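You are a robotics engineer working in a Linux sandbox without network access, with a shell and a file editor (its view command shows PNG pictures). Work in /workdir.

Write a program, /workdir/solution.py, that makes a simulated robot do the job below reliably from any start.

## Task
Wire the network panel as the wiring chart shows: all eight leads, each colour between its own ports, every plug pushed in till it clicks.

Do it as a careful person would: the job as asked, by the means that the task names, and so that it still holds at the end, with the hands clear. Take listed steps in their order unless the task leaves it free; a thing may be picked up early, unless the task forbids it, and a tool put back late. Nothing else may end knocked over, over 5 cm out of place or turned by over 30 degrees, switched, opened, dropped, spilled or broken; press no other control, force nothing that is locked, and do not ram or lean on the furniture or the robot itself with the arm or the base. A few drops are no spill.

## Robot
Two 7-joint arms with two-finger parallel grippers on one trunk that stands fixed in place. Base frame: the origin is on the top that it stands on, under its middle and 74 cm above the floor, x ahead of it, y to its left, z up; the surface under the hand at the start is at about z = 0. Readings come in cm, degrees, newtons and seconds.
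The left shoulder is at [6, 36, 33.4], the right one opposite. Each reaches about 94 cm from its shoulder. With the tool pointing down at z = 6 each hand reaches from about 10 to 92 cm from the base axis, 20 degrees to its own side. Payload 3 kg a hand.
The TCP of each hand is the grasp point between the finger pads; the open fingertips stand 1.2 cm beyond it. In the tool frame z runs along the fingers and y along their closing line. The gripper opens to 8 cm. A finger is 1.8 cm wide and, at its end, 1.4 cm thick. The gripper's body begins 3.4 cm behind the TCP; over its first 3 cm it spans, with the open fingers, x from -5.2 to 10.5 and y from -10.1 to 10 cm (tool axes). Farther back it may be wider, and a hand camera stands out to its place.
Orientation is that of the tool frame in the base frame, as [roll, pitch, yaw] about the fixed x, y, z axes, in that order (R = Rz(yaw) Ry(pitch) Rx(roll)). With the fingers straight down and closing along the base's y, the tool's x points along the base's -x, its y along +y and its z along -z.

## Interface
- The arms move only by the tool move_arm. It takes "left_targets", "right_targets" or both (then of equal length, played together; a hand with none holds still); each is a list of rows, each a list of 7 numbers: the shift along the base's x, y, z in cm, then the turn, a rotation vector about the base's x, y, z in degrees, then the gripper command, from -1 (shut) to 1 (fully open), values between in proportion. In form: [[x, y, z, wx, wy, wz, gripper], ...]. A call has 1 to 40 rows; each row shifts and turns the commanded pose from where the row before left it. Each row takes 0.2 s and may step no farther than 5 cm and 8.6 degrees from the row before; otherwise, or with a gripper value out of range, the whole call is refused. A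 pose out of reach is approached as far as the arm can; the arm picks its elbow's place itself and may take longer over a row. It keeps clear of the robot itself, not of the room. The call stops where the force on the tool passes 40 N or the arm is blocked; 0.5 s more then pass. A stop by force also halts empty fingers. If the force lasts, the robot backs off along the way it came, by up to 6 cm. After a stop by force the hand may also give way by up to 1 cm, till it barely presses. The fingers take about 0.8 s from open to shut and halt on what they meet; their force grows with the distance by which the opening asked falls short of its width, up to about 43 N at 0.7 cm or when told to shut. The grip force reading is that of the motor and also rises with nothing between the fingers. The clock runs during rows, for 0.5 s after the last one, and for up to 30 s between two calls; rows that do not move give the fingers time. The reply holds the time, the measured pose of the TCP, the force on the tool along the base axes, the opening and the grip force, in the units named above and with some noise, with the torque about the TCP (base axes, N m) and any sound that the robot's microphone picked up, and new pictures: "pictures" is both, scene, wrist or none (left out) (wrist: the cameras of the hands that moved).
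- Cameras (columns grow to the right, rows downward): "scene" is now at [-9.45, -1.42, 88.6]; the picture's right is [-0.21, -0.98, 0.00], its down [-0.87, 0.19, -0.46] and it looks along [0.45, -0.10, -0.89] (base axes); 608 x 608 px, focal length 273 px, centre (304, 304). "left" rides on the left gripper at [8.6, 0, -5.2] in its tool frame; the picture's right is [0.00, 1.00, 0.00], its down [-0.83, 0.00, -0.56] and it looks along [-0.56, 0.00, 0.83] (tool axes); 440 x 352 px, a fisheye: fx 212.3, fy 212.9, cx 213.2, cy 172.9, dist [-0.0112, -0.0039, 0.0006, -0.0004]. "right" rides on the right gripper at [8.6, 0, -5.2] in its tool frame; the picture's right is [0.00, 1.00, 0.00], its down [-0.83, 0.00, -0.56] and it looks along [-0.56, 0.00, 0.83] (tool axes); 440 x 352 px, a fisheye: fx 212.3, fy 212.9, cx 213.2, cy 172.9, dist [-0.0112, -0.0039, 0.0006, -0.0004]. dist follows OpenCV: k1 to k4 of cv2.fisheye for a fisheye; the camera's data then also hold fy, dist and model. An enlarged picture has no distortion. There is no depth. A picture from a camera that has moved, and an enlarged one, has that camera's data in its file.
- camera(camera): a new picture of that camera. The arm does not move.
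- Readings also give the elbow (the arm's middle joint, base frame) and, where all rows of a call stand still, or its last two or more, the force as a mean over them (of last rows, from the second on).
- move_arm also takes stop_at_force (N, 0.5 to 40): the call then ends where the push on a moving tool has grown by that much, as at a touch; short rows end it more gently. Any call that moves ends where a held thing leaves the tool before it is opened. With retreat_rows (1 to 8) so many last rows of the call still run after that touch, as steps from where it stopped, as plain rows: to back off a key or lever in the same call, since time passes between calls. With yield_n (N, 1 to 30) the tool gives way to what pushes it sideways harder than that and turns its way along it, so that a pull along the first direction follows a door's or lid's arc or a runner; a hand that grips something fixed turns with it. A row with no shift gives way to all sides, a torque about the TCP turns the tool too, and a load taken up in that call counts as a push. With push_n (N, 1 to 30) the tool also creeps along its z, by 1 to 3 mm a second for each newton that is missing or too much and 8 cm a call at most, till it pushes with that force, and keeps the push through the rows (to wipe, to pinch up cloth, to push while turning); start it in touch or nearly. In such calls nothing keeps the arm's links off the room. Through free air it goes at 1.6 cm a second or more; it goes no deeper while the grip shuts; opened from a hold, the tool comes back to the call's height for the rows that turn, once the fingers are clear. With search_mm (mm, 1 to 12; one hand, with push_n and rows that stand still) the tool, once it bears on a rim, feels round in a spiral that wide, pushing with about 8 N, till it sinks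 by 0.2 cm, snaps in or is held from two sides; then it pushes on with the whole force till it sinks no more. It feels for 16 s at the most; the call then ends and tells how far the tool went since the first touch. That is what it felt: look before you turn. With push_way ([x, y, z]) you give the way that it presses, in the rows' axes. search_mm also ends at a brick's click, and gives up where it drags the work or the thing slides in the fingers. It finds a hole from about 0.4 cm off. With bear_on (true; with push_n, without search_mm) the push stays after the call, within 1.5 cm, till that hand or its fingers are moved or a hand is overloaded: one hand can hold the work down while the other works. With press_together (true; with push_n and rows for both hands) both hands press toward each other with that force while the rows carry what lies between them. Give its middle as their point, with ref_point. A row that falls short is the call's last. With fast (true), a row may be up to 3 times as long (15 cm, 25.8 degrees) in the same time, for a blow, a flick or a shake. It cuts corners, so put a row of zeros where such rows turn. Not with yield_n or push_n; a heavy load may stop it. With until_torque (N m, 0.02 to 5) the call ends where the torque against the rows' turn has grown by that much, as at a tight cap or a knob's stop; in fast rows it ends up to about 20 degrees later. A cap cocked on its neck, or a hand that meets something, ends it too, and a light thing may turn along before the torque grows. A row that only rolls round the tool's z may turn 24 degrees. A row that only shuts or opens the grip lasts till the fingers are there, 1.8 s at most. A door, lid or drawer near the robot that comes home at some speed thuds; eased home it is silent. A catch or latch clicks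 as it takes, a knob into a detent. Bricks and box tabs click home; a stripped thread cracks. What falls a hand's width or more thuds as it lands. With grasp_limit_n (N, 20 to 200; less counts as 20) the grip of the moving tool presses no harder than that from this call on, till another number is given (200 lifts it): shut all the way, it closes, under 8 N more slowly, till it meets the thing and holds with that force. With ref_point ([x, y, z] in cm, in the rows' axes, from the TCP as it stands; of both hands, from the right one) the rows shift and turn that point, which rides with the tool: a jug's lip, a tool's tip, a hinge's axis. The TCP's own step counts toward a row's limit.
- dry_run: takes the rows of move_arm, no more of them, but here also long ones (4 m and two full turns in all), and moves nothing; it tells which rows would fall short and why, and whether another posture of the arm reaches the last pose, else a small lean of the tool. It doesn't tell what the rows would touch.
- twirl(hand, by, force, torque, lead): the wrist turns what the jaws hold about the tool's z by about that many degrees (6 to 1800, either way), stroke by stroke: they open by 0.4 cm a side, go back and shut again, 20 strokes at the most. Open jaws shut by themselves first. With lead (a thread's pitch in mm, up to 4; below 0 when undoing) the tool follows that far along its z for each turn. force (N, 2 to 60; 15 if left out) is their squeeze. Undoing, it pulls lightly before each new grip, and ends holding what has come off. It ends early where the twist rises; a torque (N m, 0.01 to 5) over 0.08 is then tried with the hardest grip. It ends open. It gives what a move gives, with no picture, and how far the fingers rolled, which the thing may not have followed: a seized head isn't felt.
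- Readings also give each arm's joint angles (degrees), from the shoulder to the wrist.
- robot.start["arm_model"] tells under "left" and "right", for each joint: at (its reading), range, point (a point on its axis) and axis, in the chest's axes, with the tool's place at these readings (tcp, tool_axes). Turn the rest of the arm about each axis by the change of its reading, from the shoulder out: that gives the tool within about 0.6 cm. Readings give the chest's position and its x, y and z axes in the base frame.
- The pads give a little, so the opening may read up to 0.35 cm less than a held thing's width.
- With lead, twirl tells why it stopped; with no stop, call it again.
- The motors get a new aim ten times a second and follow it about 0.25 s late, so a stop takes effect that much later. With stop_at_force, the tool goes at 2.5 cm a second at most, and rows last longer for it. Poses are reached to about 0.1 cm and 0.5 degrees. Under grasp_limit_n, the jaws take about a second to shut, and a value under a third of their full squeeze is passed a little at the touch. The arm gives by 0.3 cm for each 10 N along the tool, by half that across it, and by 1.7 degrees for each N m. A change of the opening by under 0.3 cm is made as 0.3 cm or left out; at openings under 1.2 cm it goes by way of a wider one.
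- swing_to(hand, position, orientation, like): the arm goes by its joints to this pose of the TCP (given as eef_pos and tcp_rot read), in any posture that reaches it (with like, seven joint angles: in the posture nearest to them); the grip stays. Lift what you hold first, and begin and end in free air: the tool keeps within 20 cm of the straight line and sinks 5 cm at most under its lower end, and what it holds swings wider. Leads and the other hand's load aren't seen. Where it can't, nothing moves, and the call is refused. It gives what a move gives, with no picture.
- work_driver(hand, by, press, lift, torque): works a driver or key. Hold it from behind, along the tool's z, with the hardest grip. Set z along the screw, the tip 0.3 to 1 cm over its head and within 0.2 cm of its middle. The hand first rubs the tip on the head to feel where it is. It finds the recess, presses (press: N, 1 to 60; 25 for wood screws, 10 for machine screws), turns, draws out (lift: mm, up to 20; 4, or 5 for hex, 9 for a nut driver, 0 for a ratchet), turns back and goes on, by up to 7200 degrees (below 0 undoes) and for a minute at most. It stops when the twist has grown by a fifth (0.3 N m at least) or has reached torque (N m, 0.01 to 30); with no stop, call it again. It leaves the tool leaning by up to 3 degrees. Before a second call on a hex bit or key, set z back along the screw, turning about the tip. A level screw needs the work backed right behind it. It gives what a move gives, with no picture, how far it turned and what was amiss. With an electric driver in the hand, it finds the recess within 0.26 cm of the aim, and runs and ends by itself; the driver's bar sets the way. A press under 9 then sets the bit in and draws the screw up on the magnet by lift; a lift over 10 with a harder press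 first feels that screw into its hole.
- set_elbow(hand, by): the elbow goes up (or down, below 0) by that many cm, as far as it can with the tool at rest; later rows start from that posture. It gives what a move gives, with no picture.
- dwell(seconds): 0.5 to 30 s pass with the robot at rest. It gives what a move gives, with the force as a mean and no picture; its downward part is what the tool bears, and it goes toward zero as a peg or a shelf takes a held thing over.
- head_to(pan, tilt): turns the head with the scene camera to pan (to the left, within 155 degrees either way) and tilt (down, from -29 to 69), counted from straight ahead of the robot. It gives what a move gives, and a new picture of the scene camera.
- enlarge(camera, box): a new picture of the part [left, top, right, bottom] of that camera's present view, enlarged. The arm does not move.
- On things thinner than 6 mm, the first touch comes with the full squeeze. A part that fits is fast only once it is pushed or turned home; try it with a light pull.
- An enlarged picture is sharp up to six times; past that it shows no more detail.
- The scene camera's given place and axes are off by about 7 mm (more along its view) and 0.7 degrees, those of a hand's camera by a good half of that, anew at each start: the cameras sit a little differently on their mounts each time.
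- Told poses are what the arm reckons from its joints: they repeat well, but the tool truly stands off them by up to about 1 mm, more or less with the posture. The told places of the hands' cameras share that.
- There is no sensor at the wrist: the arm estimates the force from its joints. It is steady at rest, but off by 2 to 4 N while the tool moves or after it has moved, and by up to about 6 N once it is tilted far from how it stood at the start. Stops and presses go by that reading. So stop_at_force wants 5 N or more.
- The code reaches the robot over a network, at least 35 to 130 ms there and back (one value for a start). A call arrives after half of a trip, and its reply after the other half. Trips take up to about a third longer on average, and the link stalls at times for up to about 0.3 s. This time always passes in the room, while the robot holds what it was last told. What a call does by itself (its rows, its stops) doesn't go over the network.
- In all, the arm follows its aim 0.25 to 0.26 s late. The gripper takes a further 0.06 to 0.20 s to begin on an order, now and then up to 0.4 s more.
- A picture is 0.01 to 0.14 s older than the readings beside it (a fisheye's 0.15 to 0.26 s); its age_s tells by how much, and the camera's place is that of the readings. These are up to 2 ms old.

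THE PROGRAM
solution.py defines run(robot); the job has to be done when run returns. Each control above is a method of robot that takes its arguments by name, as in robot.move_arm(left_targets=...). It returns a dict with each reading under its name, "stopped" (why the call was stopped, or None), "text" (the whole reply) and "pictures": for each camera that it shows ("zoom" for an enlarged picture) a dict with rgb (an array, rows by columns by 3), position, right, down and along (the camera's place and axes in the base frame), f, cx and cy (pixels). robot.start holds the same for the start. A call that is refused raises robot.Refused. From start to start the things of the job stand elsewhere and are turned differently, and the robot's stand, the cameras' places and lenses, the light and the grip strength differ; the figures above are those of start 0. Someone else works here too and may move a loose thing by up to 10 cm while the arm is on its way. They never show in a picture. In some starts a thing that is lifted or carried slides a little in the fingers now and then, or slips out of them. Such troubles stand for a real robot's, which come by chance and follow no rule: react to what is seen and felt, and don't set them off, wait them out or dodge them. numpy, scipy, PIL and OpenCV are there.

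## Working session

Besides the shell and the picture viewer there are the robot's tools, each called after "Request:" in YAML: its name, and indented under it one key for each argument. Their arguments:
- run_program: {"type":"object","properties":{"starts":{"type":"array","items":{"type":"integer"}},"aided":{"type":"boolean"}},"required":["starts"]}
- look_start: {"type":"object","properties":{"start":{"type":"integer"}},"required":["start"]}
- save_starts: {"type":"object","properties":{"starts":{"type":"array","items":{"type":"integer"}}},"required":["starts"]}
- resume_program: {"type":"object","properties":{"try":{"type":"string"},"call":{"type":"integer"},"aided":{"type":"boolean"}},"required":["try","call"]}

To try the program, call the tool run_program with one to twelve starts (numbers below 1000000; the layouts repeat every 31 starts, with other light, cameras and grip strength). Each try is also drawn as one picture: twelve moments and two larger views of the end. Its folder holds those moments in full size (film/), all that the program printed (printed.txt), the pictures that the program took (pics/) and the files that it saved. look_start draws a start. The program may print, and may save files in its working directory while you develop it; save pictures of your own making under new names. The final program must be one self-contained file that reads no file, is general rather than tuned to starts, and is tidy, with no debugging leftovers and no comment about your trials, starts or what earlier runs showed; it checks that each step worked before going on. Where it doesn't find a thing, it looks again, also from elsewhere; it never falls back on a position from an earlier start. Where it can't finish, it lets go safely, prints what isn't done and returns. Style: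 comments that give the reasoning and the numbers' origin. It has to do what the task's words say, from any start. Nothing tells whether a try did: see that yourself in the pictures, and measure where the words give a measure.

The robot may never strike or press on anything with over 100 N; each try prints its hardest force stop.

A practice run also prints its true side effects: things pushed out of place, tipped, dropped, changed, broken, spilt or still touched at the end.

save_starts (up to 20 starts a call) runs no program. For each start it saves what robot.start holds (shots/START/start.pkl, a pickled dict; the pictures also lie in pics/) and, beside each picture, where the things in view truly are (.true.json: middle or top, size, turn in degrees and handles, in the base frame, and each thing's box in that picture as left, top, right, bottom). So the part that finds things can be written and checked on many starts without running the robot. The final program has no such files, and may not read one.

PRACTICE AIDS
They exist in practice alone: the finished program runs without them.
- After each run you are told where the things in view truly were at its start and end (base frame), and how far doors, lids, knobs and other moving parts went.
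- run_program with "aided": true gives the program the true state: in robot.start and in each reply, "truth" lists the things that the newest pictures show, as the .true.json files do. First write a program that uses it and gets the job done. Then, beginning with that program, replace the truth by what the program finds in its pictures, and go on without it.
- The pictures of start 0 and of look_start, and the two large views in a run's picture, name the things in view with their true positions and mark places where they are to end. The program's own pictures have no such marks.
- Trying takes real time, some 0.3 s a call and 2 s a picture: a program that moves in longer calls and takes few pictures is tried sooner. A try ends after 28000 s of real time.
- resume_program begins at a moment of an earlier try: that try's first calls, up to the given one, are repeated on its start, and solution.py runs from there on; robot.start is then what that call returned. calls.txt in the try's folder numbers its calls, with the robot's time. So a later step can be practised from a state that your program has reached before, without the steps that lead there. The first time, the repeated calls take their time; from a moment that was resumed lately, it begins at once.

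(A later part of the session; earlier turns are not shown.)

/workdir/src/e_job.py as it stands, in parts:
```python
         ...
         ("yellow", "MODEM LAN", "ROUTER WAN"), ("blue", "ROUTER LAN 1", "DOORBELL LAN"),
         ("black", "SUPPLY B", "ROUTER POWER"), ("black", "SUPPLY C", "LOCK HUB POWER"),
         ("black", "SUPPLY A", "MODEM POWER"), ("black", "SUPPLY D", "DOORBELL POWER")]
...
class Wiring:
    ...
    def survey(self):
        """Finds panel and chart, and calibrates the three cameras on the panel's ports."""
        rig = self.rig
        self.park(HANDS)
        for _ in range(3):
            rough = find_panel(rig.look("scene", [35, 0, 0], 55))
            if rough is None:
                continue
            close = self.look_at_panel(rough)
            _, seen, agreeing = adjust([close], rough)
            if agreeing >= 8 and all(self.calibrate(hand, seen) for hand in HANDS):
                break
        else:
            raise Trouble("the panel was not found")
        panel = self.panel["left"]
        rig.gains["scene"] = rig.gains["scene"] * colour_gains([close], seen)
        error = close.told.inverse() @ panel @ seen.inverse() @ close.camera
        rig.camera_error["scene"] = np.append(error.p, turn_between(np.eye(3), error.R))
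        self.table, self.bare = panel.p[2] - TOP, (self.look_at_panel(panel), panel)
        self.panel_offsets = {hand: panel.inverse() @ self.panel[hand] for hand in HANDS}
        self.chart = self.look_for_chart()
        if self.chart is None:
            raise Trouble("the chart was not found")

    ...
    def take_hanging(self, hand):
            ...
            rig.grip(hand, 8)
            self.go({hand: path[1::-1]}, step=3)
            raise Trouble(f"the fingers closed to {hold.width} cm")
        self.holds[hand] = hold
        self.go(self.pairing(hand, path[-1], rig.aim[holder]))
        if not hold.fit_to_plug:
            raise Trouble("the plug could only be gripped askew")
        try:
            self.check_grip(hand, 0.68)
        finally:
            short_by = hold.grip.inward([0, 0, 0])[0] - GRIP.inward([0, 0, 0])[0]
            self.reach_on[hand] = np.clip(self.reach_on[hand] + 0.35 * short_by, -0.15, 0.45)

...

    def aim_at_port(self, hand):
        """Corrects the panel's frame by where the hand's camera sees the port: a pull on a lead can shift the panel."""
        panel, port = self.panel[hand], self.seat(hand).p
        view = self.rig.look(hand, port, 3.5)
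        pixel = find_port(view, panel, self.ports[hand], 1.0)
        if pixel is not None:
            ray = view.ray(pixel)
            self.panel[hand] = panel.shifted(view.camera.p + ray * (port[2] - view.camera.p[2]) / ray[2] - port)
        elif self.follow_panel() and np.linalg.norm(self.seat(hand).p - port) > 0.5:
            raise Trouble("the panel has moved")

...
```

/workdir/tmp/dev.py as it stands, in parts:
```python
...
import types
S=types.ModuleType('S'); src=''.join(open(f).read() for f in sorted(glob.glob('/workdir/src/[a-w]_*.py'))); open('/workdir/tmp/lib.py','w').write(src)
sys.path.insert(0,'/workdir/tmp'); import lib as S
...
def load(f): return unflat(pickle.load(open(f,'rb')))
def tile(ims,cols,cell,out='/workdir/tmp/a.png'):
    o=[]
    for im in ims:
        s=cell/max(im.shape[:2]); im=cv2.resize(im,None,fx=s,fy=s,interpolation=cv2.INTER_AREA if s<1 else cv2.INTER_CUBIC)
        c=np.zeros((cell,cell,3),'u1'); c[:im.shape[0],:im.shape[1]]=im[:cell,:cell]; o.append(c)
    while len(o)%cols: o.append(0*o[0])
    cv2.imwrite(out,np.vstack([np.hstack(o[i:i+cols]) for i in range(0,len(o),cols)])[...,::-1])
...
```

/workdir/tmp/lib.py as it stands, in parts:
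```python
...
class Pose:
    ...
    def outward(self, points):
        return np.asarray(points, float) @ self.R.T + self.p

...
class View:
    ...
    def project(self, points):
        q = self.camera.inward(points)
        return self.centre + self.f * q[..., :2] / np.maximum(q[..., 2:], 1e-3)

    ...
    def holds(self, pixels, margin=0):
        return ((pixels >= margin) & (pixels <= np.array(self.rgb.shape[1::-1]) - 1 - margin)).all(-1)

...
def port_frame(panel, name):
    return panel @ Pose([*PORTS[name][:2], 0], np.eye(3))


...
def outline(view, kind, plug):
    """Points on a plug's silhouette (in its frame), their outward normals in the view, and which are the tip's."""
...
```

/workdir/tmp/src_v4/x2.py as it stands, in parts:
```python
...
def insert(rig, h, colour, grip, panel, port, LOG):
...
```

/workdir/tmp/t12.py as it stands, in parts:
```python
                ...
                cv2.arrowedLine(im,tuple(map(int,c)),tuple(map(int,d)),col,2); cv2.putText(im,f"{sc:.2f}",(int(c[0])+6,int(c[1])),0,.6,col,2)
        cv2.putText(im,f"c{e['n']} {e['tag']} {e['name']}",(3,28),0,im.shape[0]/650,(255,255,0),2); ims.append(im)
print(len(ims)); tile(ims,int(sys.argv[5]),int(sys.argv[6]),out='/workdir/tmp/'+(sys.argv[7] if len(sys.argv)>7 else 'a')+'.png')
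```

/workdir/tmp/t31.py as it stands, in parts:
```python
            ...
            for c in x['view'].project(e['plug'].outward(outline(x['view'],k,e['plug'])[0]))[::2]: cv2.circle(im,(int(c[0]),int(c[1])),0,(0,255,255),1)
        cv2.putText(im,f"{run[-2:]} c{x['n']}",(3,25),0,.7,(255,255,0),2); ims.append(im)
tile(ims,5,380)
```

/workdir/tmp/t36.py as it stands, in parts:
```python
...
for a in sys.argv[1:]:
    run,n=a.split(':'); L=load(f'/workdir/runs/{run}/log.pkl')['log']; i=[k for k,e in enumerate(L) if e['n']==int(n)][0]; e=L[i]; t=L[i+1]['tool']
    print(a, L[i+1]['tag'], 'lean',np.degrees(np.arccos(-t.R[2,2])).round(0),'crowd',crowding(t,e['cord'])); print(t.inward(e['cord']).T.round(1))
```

```bash
cd /workdir && python tmp/lg.py 026_start98 215 400 | fold -w 4000; python tmp/lg.py 026_start102 140 215; python - <<'E'
import sys; sys.path.insert(0,'/workdir/tmp')
from dev import *
ims=[]
for run,n in (('026_start100',621),('026_start100',433),('026_start98',704),('026_start98',476)):
    L=load(f'/workdir/runs/{run}/log.pkl')['log']; i=[k for k,e in enumerate(L) if e['n']==n][0]
    for a in (i-8,i-2):
        k,g,p=max(L[a+2]['fits'],key=lambda f:sum(f[3:5]))[:3]
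        for x in L[a:a+3]:
            v=x['view']; im=v.rgb.copy()
            for c in v.project(p.outward(outline(v,k,p)[0]))[::2]: cv2.circle(im,(int(c[0]),int(c[1])),0,(0,255,255),2)
            cv2.putText(im,f"{run[-2:]} c{x['n']}",(3,25),0,.7,(255,255,0),2); ims.append(im)
tile(ims,6,330)
E
```

```text
c218 gripped R lan lean 0 skew 0 [54.8 -23.2 1.6] 1.4 [(0.92, 0.0)] | c229 hang L [0.5 0.3 6.4] ax[0. -2.] hd-88 [(0.82, 0.61, 0.84, 0.04)] | plan c0.6 hd91 roll20 gap13  | gL(0.29,-2.18) 0.81 | c244 the arm would meet the other arm; short by 1.7 cm and 7.0 de | short see_hanging R [51.4 23.4 32.6] | c247 hang R [-0.2 0.2 16.4] ax[-2. 10.] hd-82 [(0.85, 0.66, 0.86, 0.07)] | twist 60 > -30 cost 4.5 | c256 hang R [-0.2 0.1 16.2] ax[3. 8.] hd-115 [(0.86, 0.68, 0.86, 0.07)] | plan c4.6 hd-114 roll0 gap12 UNFIT lan -42 | c261 !! the plug could only be gripped askew | c276 hang R [-0.4 -0.4 16.4] ax[-2. 7.] hd-81 [(0.83, 0.67, 0.82, 0.03)] | twist 60 > -30 cost 4.5 | c285 hang R [-0.3 -0.5 16.4] ax[-2. 7.] hd-82 [(0.84, 0.63, 0.83, 0.03)] | plan c4.5 hd-82 roll-0 gap12 UNFIT lan -42 | c290 !! the plug could only be gripped askew | c305 hang R [-0.4 -0.6 16.4] ax[-2. 7.] hd-83 [(0.83, 0.66, 0.8, 0.02)] | twist 60 > -30 cost 4.5 | c314 hang R [-0.4 -0.6 16.3] ax[-2. 6.] hd-82 [(0.82, 0.63, 0.82, 0.08)] | plan c4.5 hd-82 roll-0 gap12 UNFIT lan -42 | c319 !! the plug could only be gripped askew | c334 hang R [-0.3 -0.4 16.3] ax[-1. 7.] hd-82 [(0.84, 0.67, 0.83, 0.04)] | twist 60 > -30 cost 4.5 | c343 hang R [-0.3 -0.5 16.3] ax[-2. 7.] hd-81 [(0.83, 0.62, 0.83, 0.01)] | plan c4.5 hd-81 roll-0 gap12 UNFIT lan -42 | c348 !! the plug could only be gripped askew | laid out | c370 gripped L lan lean 0 skew 0 [57.1 45.6 1.5] 1.43 [(1.0, 0.0)] | c381 hang R [-2.8 1.6 22.2] ax[-29.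 9.] hd-20 [(0.84, 0.7, 0.8, 0.05)] | plan c1.1 hd-110 roll8 gap3  | gR(0.03,-2.16) 0.83 | c399 hang L [-3.8 1. 7.3] ax[-17. -34.] hd-105 [(0.78, 0.64, 0.86, 0.05)] | plan c0.8 hd77 roll-12 gap12 rise2 
gL(0.37,-2.07) 0.84 | port [-0.16 -0.01] | p20 d1.13 t0 | p28 d1.31 t0 SNAP[0. 0.03] | panel [-0. 0.01] 0.0 chart [24.8 -4.9] | 
242s == MODEM LAN L lan 0 | == ROUTER WAN R lan 0 | c151 !! there is no room to grip it | c168 gripped L lan lean 0 skew 0 [54.3 27.7 1.4] 1.41 [(0.96, 0.0)] | c179 hang R [0.1 -0.7 16.2] ax[-1. 2.] hd-94 [(0.82, 0.73, 0.77, 0.03)] | plan c0.6 hd-93 roll-20 gap13  | gR(0.45,-2.02) 0.85 | c192 the arm would meet the other arm; short by 3.1 cm and 6.0 de | short see_hanging L [40.7 40.6 24.5] | c194 the arm would meet the other arm; short by 0.7 cm and 4.0 de | short see_hanging L [48.7 38.5 24.5] | c197 hang L [-0.4 -0.2 6.1] ax[-4. -10.] hd-103 [(0.91, 0.56, 0.7, 0.03)] | plan c0.6 hd73 roll16 gap11  | c203 the arm would meet the other arm; short by 2.0 cm and 7.0 de | short take_hanging L [42.4 38. 27.4] | short take_hanging R [42.4 24. 27.4] | c203 !! a hand fell short of its aim | gR(0.43,-2.06) 0.85 | port [-0.1 -0.04] | p20 d0.9 t-0 | p28 d1.31 t0 SNAP[0.01 -0.]
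```

View /workdir/tmp/a.png

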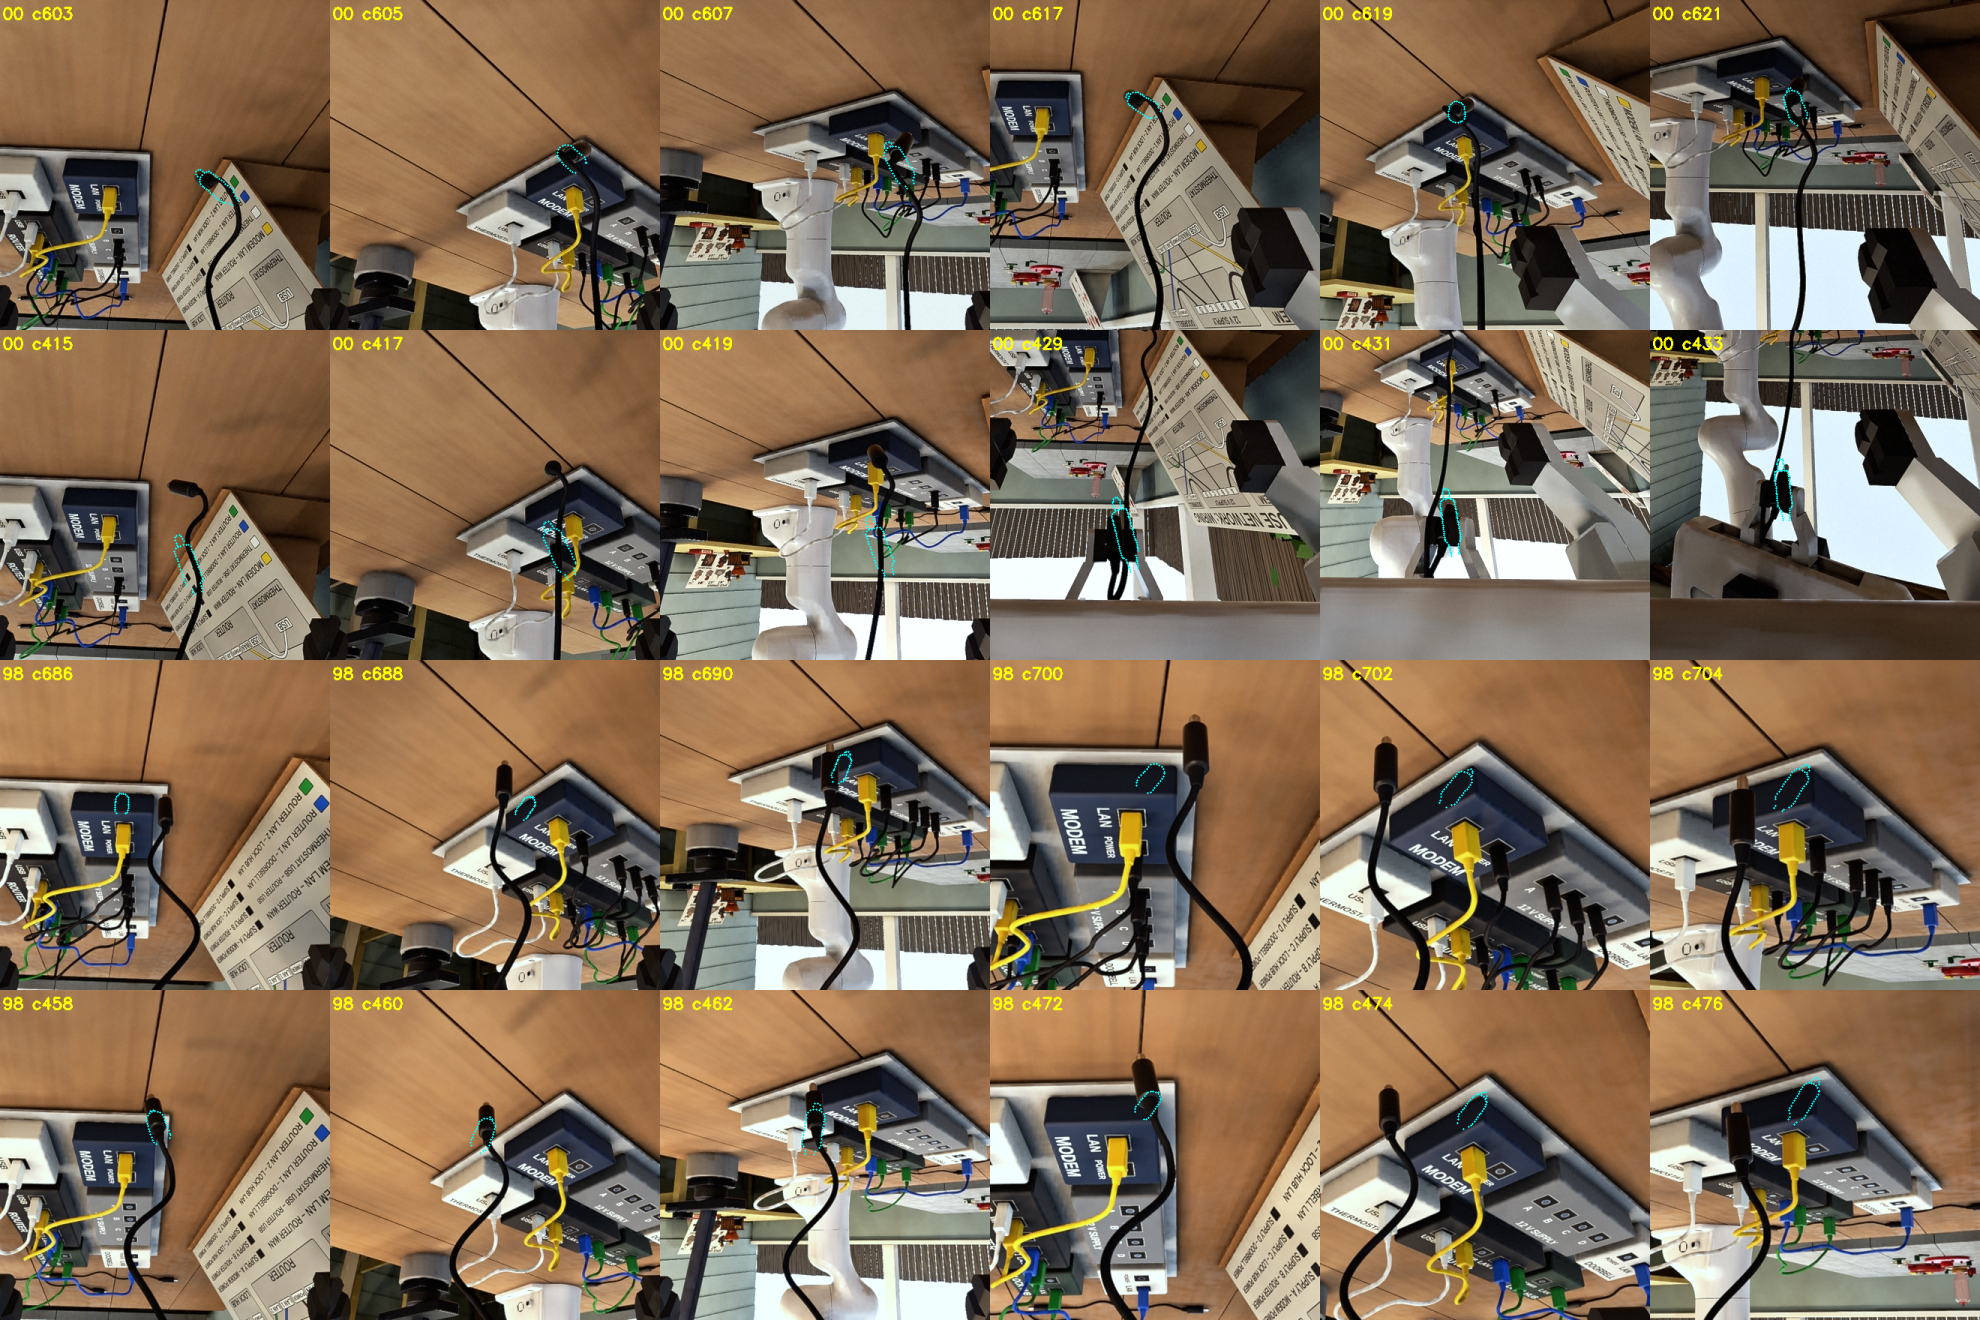

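```bash
cd /workdir && python - <<'E'
import sys; sys.path.insert(0,'/workdir/tmp')
from dev import *
D=load('/workdir/runs/026_start100/log.pkl'); L=D['log']; P=D['state']['panel']['left']; ims=[]
c=port_frame(P,'SUPPLY C').p
for e in L:
    if e['n']>390 and e['tag'] in('aim_at_port','check_grip','look_at_panel'):
        v=e['view']
        if v.holds(v.project(c),10) and (e['name']!='scene' or e['n'] in (403,404,985,984)) and np.linalg.norm(v.camera.p-c)<(22 if e['name']!='scene' else 200):
            im=v.rgb.copy(); q=v.project(c).astype(int); cv2.circle(im,tuple(map(int,q)),3,(255,0,255),1)
            cv2.putText(im,f"c{e['n']} {e['tag']}",(3,25),0,.7,(255,255,0),2); ims.append(im)
print(len(ims)); tile(ims[:15],5,400)
E
sed -n '395,412p' runs/026_start100/calls.txt
```

```text
6
395 627.4 s move_arm
396 627.5 s enlarge
397 627.9 s enlarge
398 629.2 s move_arm
399 631.3 s move_arm
400 633.5 s move_arm
401 635.2 s move_arm
402 640.2 s move_arm
403 641.8 s swing_to
404 641.9 s enlarge
405 642.0 s enlarge
406 647.1 s move_arm
407 648.5 s move_arm
408 650.0 s move_arm
409 651.8 s move_arm
410 651.8 s dry_run
411 655.1 s move_arm
412 660.3 s move_arm
```

View /workdir/tmp/a.png

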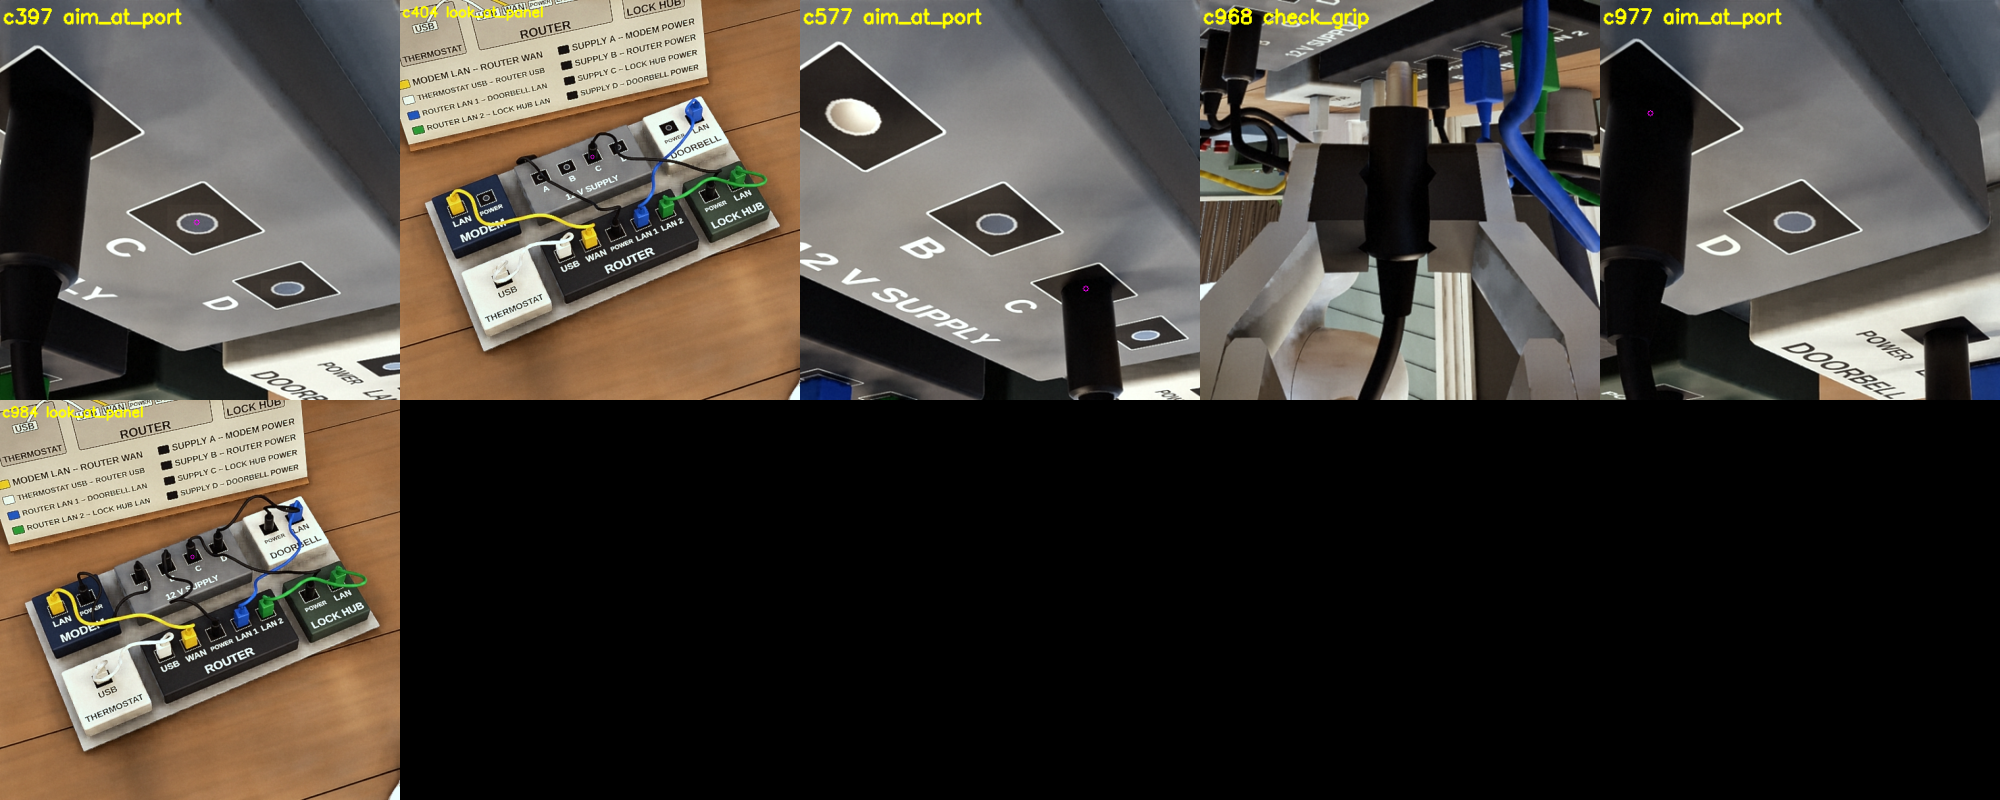

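```bash
cd /workdir; ls; wc -l src/*.py; cat mk; ls tries 2>/dev/null | tail; ls tmp | head -100
```

```text
mk
pics
runs
shots
solution.py
src
start0
tmp
   269 src/a_base.py
   144 src/b_panel.py
   238 src/c_plug.py
    79 src/d_table.py
   775 src/e_job.py
    36 src/x0.py
    58 src/x1.py
    85 src/x2.py
    22 src/x3.py
    22 src/x4.py
     2 src/x5.py
     8 src/x6.py
   133 src/x9.py
  1871 total
#!/bin/sh
cd /workdir
if [ "$1" = final ]; then cat src/[a-w]_*.py > solution.py; else cat src/[a-w]_*.py src/x9.py $@ > solution.py; fi
python -m pyflakes solution.py 2>/dev/null; python -c "import ast;ast.parse(open('solution.py').read())"
a.png
b.png
ba.py
ba0.pkl
base.py
dev.py
e012.pkl
geo.py
inhand.pkl
kin.py
lg.py
lib.py
m.py
m0.png
m1.png
mont.py
panels.npy
pf.py
pl.py
src_v1
src_v2
src_v3
src_v4
t1.py
t10.py
t11.py
t12.py
t13.py
t14.py
t15.py
t16.py
t17.py
t18.py
t19.py
t2.py
t20.py
t21.py
t22.py
t23.py
t24.py
t25.py
t26.py
t27.py
t28.py
t29.py
t3.py
t30.py
t31.py
t32.py
t33.py
t34.py
t35.py
t36.py
t37.py
t38.py
t39.py
t4.py
t5.py
t6.py
t7.py
t8.py
t9.py
takes.pkl
tile.py
tr.py
```

```bash
cd /workdir; cat src/a_base.py src/b_panel.py
```

```text
"""Wire the network panel."""
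import itertools

import cv2
import numpy as np
from scipy.optimize import least_squares
from scipy.spatial.transform import Rotation

HANDS = ("left", "right")
SIDE = {"left": 1, "right": -1}
OTHER = {"left": "right", "right": "left"}
SHOULDER = {"left": np.array([6, 36, 33.4]), "right": np.array([6, -36, 33.4])}
UP = np.array([0.0, 0.0, 1.0])

# The panel, in its own frame: origin at the router's POWER port, u toward the
# rear, v to the left. All lengths in this file are in cm.
TOP = 3.4  # height of the devices' tops, which the ports are flush with
PORTS = {
    "MODEM LAN": (11.2, 16.5, "lan"), "MODEM POWER": (11.2, 12.7, "power"),
    "SUPPLY A": (11.2, 5.4, "power"), "SUPPLY B": (11.2, 1.8, "power"),
    "SUPPLY C": (11.2, -1.8, "power"), "SUPPLY D": (11.2, -5.4, "power"),
    "DOORBELL POWER": (11.2, -12.7, "power"), "DOORBELL LAN": (11.2, -16.5, "lan"),
    "THERMOSTAT USB": (0, 14.8, "usb"), "ROUTER USB": (0, 6.8, "usb"),
    "ROUTER WAN": (0, 3.4, "lan"), "ROUTER POWER": (0, 0, "power"),
    "ROUTER LAN 1": (0, -3.4, "lan"), "ROUTER LAN 2": (0, -6.8, "lan"),
    "LOCK HUB POWER": (0, -12.9, "power"), "LOCK HUB LAN": (0, -16.7, "lan"),
}
# The devices' tops: u from, u to, v from, v to, brightness (1 is white).
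DEVICES = [(6.0, 14.1, 10.3, 18.9, 0.15), (6.0, 14.1, -7.9, 7.9, 0.5), (6.0, 14.1, -18.9, -10.3, 1.0),
           (-5.0, 3.0, 10.7, 18.9, 1.0), (-5.0, 3.0, -8.9, 8.9, 0.15), (-5.0, 3.0, -18.9, -10.7, 0.25)]


# ---------------------------------------------------------------- geometry

def turn(vector):
    """The rotation matrix of a rotation vector in degrees."""
    return cv2.Rodrigues(np.radians(np.asarray(vector, float)))[0]


def turn_between(a, b):
    """The rotation vector in degrees, about the base's axes, that takes frame a to frame b."""
    return np.degrees(Rotation.from_matrix(b @ a.T).as_rotvec())


def about_z(degrees):
    return turn([0, 0, degrees])


def unit(v):
    return v / np.linalg.norm(v)


def wrap(degrees, period=360):
    return (degrees + period / 2) % period - period / 2


def heading_of(v):
    return np.degrees(np.arctan2(v[1], v[0]))


def tool_frame(heading, lean=0.0):
    """Fingers down, the camera on the side of `heading`, the wrist leaning that way by `lean`."""
    return about_z(heading) @ turn([0, lean, 0]) @ np.diag([1.0, -1.0, -1.0])


def camera_side(pose):
    """The level direction in which a hand's camera stands out."""
    return unit(np.cross(UP, pose.R[:, 1]))


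def bearing(hand, point):
    """The heading from a hand's shoulder to a point."""
    return heading_of(point - SHOULDER[hand])


def wrist_turn(hand, pose):
    """How far a hand's camera is turned outward from its arm; the last joint allows -29 to 299 degrees."""
    return wrap(SIDE[hand] * (heading_of(camera_side(pose)) - bearing(hand, pose.p)) - 135) + 135


class Pose:
    """A rigid frame: origin p, axes in the columns of R."""

    def __init__(self, p, R):
        self.p, self.R = np.array(p, float), np.array(R, float)

    def __matmul__(self, other):
        return Pose(self.p + self.R @ other.p, self.R @ other.R)

    def inverse(self):
        return Pose(-self.R.T @ self.p, self.R.T)

    def outward(self, points):
        return np.asarray(points, float) @ self.R.T + self.p

    def inward(self, points):
        return (np.asarray(points, float) - self.p) @ self.R

    def shifted(self, by):
        return Pose(self.p + by, self.R)

    def nudged(self, x):
        """Shifted by x[:3] and turned by x[3:] (degrees), both in its own axes."""
        return self @ Pose(x[:3], turn(x[3:6]))


class View:
    """An undistorted picture and the camera that took it."""

    def __init__(self, picture, gains=1.0):
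        self.rgb = np.uint8(np.minimum(picture["rgb"] * gains + 0.5, 255))
        self.f, self.centre = picture["f"], np.array([picture["cx"], picture["cy"]], float)
        self.camera = self.told = camera_of(picture)

    def project(self, points):
        q = self.camera.inward(points)
        return self.centre + self.f * q[..., :2] / np.maximum(q[..., 2:], 1e-3)

    def ray(self, pixel):
        return unit(self.camera.R @ np.append((pixel - self.centre) / self.f, 1.0))

    def holds(self, pixels, margin=0):
        return ((pixels >= margin) & (pixels <= np.array(self.rgb.shape[1::-1]) - 1 - margin)).all(-1)

    def sample(self, image, points):
        uv = self.project(points).astype(np.float32)
        return cv2.remap(image, uv[..., 0], uv[..., 1], cv2.INTER_LINEAR, borderMode=cv2.BORDER_CONSTANT)


def camera_of(picture):
    axes = np.column_stack([picture["right"], picture["down"], picture["along"]])
    return Pose(picture["position"], Rotation.from_matrix(axes).as_matrix())


def level_grid(frame, u_range, v_range, per_cm):
    """Points on a frame's u-v plane, laid out as the pixels of a picture (rows: u, columns: v)."""
    u, v = (np.arange(round(a * per_cm), round(b * per_cm) + 1) / per_cm for a, b in (u_range, v_range))
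    u, v = np.meshgrid(u, v, indexing="ij")
    return frame.outward(np.dstack([u, v, 0 * u]))


# ---------------------------------------------------------------- the robot

def eased(rows):
    """The rows with each shift spread over a second: a hanging lead's period, so that it is not set swinging."""
    out = np.pad(np.array(rows), ((2, 2), (0, 0)))
    out[:, :3] = np.column_stack([np.convolve(shifts, np.ones(5) / 5) for shifts in np.array(rows).T[:3]])
    out[:, 6] = rows[0][6]
    return out.tolist()


class Rig:
    """The robot, with absolute poses and calibrated hand cameras."""

    def __init__(self, robot):
        self.robot, self.reply = robot, robot.start
        pictures = robot.start["pictures"]
        self.lens = {name: pictures[name] for name in HANDS + ("scene",)}
        self.mount = {h: self.pose(h).inverse() @ camera_of(pictures[h]) for h in HANDS}
        self.camera_error = {name: np.zeros(6) for name in self.lens}
        self.gains = {name: np.ones(3) for name in self.lens}  # of red, green and blue, to undo the colour cast
        self.opening = {h: 8 for h in HANDS}  # as last commanded
        self.aim = {h: self.pose(h) for h in HANDS}  # likewise: rows count from there, not from the reading
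        self.sounds = []

    def pose(self, hand):
        angles = self.reply[hand + "_tcp_rot"]
        return Pose(self.reply[hand + "_eef_pos"], Rotation.from_euler("xyz", angles, degrees=True).as_matrix())

    def width(self, hand):
        return self.reply[hand + "_opening"]

    def call(self, control, **arguments):
        reply = getattr(self.robot, control)(**arguments)
        self.reply = {**self.reply, **reply}
        self.sounds += [line for line in reply["text"].splitlines() if line.startswith("heard")]
        return reply

    def rows(self, paths, step=4.5, turn_step=8.0):
        """Rows of move_arm that lead the hands through their lists of poses, in step with each other."""
        rows = {h: [] for h in paths}
        at = dict(self.aim)
        for k in range(max(map(len, paths.values()))):
            goals = [path[min(k, len(path) - 1)] for path in paths.values()]
            legs = {h: np.append(g.p - at[h].p, turn_between(at[h].R, g.R)) for h, g in zip(paths, goals)}
            count = 1 + int(max(max(np.linalg.norm(d[:3]) / step, np.linalg.norm(d[3:]) / turn_step)
                                for d in legs.values()))
            for h, goal in zip(paths, goals):
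                rows[h] += [[*map(float, legs[h] / count), self.opening[h] / 4 - 1]] * count
                at[h] = goal
        return rows

    def still(self, hand, count):
        return [[0.0] * 6 + [self.opening[hand] / 4 - 1]] * count

    def move(self, paths, step=4.5, gently=False, **options):
        """Plays the paths; tells whether the hands arrived."""
        rows = {h: (eased(r) if gently else r) + self.still(h, 1) for h, r in self.rows(paths, step).items()}
        for first in range(0, len(next(iter(rows.values()))), 40):
            reply = self.call("move_arm", **{h + "_targets": r[first:first + 40] for h, r in rows.items()}, **options)
            if reply["stopped"] or "out of reach" in reply["text"]:
                self.aim.update({h: self.pose(h) for h in paths})
                return False
        for hand, (*_, goal) in paths.items():
            # A press or a stop leaves the commanded pose up to 1 cm off the measured one, which shows
            # in the next move's miss. A small miss is mostly friction, and is only partly believed.
            now, share = self.pose(hand), 0.3 if self.is_at(hand, goal, 0.25, 1.2) else 1
            self.aim[hand] = Pose(goal.p + share * (now.p - goal.p), turn(share * turn_between(goal.R, now.R)) @ goal.R)
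        return all(self.is_at(h, path[-1], 1.6, 6) for h, path in paths.items())

    def is_at(self, hand, goal, cm=1.2, degrees=4):
        now = self.pose(hand)
        return np.linalg.norm(now.p - goal.p) < cm and np.linalg.norm(turn_between(now.R, goal.R)) < degrees

    def reaches(self, paths):
        rows = self.rows(paths, step=400, turn_step=179)
        return "short" not in self.call("dry_run", **{h + "_targets": r for h, r in rows.items()})["text"]

    def is_contorted(self, hand):
        """The arm picks its own posture, and with use winds up its shoulder or flips its wrist."""
        _, _, shoulder, _, forearm, wrist, _ = self.reply[hand + "_joint angles"]
        return abs(shoulder) > 50 or abs(forearm) > 90 or wrist < 10

    def swing(self, hand, pose):
        """Goes by the joints to a pose, in the plain posture: the elbow up, between shoulder and hand."""
        like = [-SIDE[hand] * bearing(hand, pose.p), 0, 0, 120, 0, 60, np.clip(wrist_turn(hand, pose) - 180, -205, 115)]
        angles = Rotation.from_matrix(pose.R).as_euler("xyz", degrees=True)
        try:
            self.call("swing_to", hand=hand, position=pose.p.tolist(), orientation=angles.tolist(), like=[*map(float, like)])
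        except self.robot.Refused:
            return
        self.aim[hand] = self.pose(hand)

    def grip(self, hand, opening):
        self.opening[hand] = min(opening, 8)
        self.call("move_arm", **{hand + "_targets": self.still(hand, 3)})
        return self.width(hand)

    def press(self, hand, way, force, rows, **options):
        self.call("move_arm", **{hand + "_targets": self.still(hand, rows)},
                  push_n=force, push_way=[float(c) for c in way], **options)
        self.aim[hand] = self.pose(hand)

    def look(self, name, point, radius):
        """An enlarged picture of the ball of that radius around a point."""
        lens = self.lens[name]
        camera = camera_of(lens) if name == "scene" else self.pose(name) @ self.mount[name]
        q = camera.nudged(self.camera_error[name]).inward(point)
        if name == "scene":
            offset, half = q[:2] / q[2], radius / q[2]
        else:  # a fisheye's picture is proportional to the angle off its axis
            off_axis = max(np.hypot(q[0], q[1]), 1e-6)
            offset = q[:2] / off_axis * np.arctan2(off_axis, q[2])
            half = np.arctan(radius / np.linalg.norm(q))
        size = np.array(lens["rgb"].shape[1::-1])
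        half = min(half * lens["f"], size.min() / 2)
        middle = np.clip([lens["cx"], lens["cy"]] + offset * lens["f"], half, size - half)
        box = [int(round(c)) for c in (*(middle - half), *(middle + half))]
        view = View(self.call("enlarge", camera=name, box=box)["pictures"]["zoom"], self.gains[name])
        view.camera = view.told.nudged(self.camera_error[name])
        return view

    def heard(self, sound):
        """How often the microphone has picked up that sound."""
        return sum(line.count(sound) for line in self.sounds)

    def aimed_at(self, hand, point, distance, R):
        """The hand's pose, turned as R, that has the point on its camera's axis."""
        return Pose(point - R @ self.mount[hand].outward([0, 0, distance]), R)


# ---------------------------------------------------------------- finding the panel

PORT_PX = 25  # pixels to the cm at which ports are matched


def find_panel(view):
    """The panel's frame, good to about a centimetre, by the pattern of its light and dark devices."""
    per_cm, middle = 3, np.array([4.5, 0, 0])
    grid = level_grid(Pose([0, 0, TOP], np.eye(3)), (0, 75), (-60, 60), per_cm)
    rgb = view.sample(view.rgb, grid).astype(np.float32)
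    # Two channels: log brightness, and redness, which sets the wooden table apart.
    seen = np.dstack([np.log(rgb.mean(2) + 20), 5 * (rgb[..., 0] - rgb[..., 2]) / (rgb.sum(2) + 30)])
    best_score, best = 0.5, None
    for yaw in range(-30, 31):
        u, v, _ = level_grid(Pose(middle, about_z(-yaw)), (-16, 16), (-24, 24), per_cm).transpose(2, 0, 1)
        pattern = np.full(u.shape + (2,), (np.log(112), 1.0), np.float32)
        for u0, u1, v0, v1, brightness in [(-6.5, 14.3, -19.4, 19.4, 0.65)] + DEVICES:
            pattern[(u > u0) & (u < u1) & (v > v0) & (v < v1)] = (np.log(230 * brightness + 20), 0)
        _, score, _, (column, row) = cv2.minMaxLoc(cv2.matchTemplate(seen, pattern, cv2.TM_CCOEFF_NORMED))
        if score > best_score:
            centre = grid[row + 16 * per_cm, column + 24 * per_cm]
            best_score, best = score, Pose(centre - about_z(yaw) @ middle, about_z(yaw))
    return best


def colour_gains(views, panel):
    """Gains for red, green and blue that make the supply's top, which is grey, look grey."""
    grid = level_grid(panel, (7, 13), (-7, 7), 3)
    pixels = np.vstack([view.sample(view.rgb, grid)[view.holds(view.project(grid), 2)] for view in views])
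    if len(pixels) == 0:
        return np.ones(3)
    shares = np.median((pixels + 1.0) / (pixels + 1.0).mean(1, keepdims=True), axis=0)
    return 1 / shares


def port_frame(panel, name):
    return panel @ Pose([*PORTS[name][:2], 0], np.eye(3))


def port_pattern(kind):
    """A port's two bright outlines, and a mask of the dark frame that they bound."""
    u, v, _ = level_grid(Pose(np.zeros(3), np.eye(3)), (-1.2, 1.2), (-1.2, 1.2), PORT_PX).transpose(2, 0, 1)

    def box(along_u, along_v):
        return np.maximum(abs(u) - along_u / 2, abs(v) - along_v / 2)
    outer = box(1.8, 2.1)
    inner = {"lan": box(1.05, 1.4), "usb": box(0.68, 1.45), "power": np.hypot(u, v) - 0.38}[kind]
    lines = np.exp(-(outer / 0.07) ** 2) + np.exp(-(inner / 0.07) ** 2)
    return lines.astype(np.float32), ((outer < 0.06) & (inner > -0.06)).astype(np.float32)


def port_scores(view, panel, name, reach):
    """How well a port's pattern fits at each shift within `reach` of where the panel's frame puts it."""
    frame, span = port_frame(panel, name), (-1.2 - reach, 1.2 + reach)
    if not view.holds(view.project(level_grid(frame, (-1, 1), (-1, 1), 1))).all():
        return None
    patch = view.sample(cv2.cvtColor(view.rgb, cv2.COLOR_RGB2GRAY), level_grid(frame, span, span, PORT_PX))
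    lines, mask = port_pattern(PORTS[name][2])
    scores = cv2.matchTemplate(patch.astype(np.float32), lines, cv2.TM_CCOEFF_NORMED, mask=mask)
    return np.where(abs(scores) <= 1, scores, 0)


def find_port(view, panel, name, reach):
    """The pixel of a port's middle, or None."""
    scores = port_scores(view, panel, name, reach)
    if scores is None:
        return None
    _, best, _, (j, i) = cv2.minMaxLoc(scores)
    if best < 0.55 or not (0 < i < len(scores) - 1 and 0 < j < len(scores) - 1):
        return None

    def summit(a, b, c):
        return 0.5 * (a - c) / (a - 2 * b + c - 1e-9)
    peak = np.array([i + summit(*scores[i - 1:i + 2, j]), j + summit(*scores[i, j - 1:j + 2])])
    return view.project(port_frame(panel, name).outward([*(peak - (len(scores) - 1) / 2) / PORT_PX, 0]))


def recentre(views, panel):
    """Shifts the panel's frame to where all its ports fit at once; the scene camera is off by up to 3 cm."""
    maps = [port_scores(view, panel, name, 4.4) for view in views for name in PORTS]
    slack = np.ones((PORT_PX, PORT_PX))  # the hand camera is not yet calibrated either
    votes = [cv2.dilate(np.maximum(m - 0.4, 0), slack) for m in maps if m is not None]
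    if not votes:
        return panel
    total = cv2.GaussianBlur(sum(votes), (0, 0), PORT_PX / 4)
    j, i = cv2.minMaxLoc(total)[3]
    return panel @ Pose([*(np.array([i, j]) - (len(total) - 1) / 2) / PORT_PX, 0], np.eye(3))


def adjust(views, panel):
    """The camera's error on its mount and the panel's frame that explain the ports in all views.

    Returns them with the number of ports that agree to 0.1 cm. The priors are the
    stated errors of the mount (0.4 cm, 0.4 degrees) against 0.03 cm for a sighting."""
    x, panel = np.zeros(10), recentre(views, panel)

    def apply(x):
        for view in views:
            view.camera = view.told.nudged(x[:6])
        return panel.nudged([*x[6:9], 0, 0, x[9]])

    def misses(x):
        frame = apply(x)
        out = []
        for view, name, pixel in sightings:
            point = port_frame(frame, name).p
            out += list((view.project(point) - pixel) / view.f * np.linalg.norm(point - view.camera.p))
        return np.concatenate([out, x[:6] * 0.03 / 0.4, [x[8] * 0.3], x[[6, 7, 9]] * 0.003])

    for reach in (1.6, 0.8, 0.4):
        frame = apply(x)
        sightings = [(view, name, find_port(view, frame, name, reach)) for view in views for name in PORTS]
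        sightings = [s for s in sightings if s[2] is not None]
        x = least_squares(misses, x, loss="cauchy", f_scale=reach / 4).x
    agreeing = int((np.hypot(*misses(x)[:2 * len(sightings)].reshape(-1, 2).T) < 0.1).sum())
    return x[:6], apply(x), agreeing


def match_square(view, frame, bare_view, bare_frame, half, reach):
    """How well the square about a frame's origin matches its picture on the bare panel, and at which shift."""
    per_cm = 12

    def patch(view, frame, half):
        grey = cv2.GaussianBlur(cv2.cvtColor(view.rgb, cv2.COLOR_RGB2GRAY), (0, 0), 0.8)
        return view.sample(grey, level_grid(frame, (-half, half), (-half, half), per_cm))
    scores = cv2.matchTemplate(patch(view, frame, half + reach), patch(bare_view, bare_frame, half), cv2.TM_CCOEFF_NORMED)
    _, best, _, (j, i) = cv2.minMaxLoc(scores)
    return best, (np.array([i, j]) - (len(scores) - 1) / 2) / per_cm


def refind_panel(view, panel, bare_view, bare_panel):
    """The panel's frame, within 2 cm of the one given, by how its two halves have shifted; or None."""
    middle, *halves = (Pose([4.5, v, 0], np.eye(3)) for v in (0, 10, -10))
    for reach in (2, 0.5, 0.5):
        scores, (left, right) = zip(*(match_square(view, panel @ half, bare_view, bare_panel @ half, 9.5, reach) for half in halves))
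        panel = panel @ middle.nudged([*(left + right) / 2, 0, 0, 0, np.degrees((right[0] - left[0]) / 20)]) @ middle.inverse()
    return panel if min(scores) > 0.65 else None


def emptiness(view, panel, bare_view, bare_panel, name):
    """How much a port looks as it did on the bare panel: 1.0 if empty, or 0.65 with a cord across; mostly under 0.25 if filled."""
    return match_square(view, port_frame(panel, name), bare_view, port_frame(bare_panel, name), 0.7, 0.3)[0]
```

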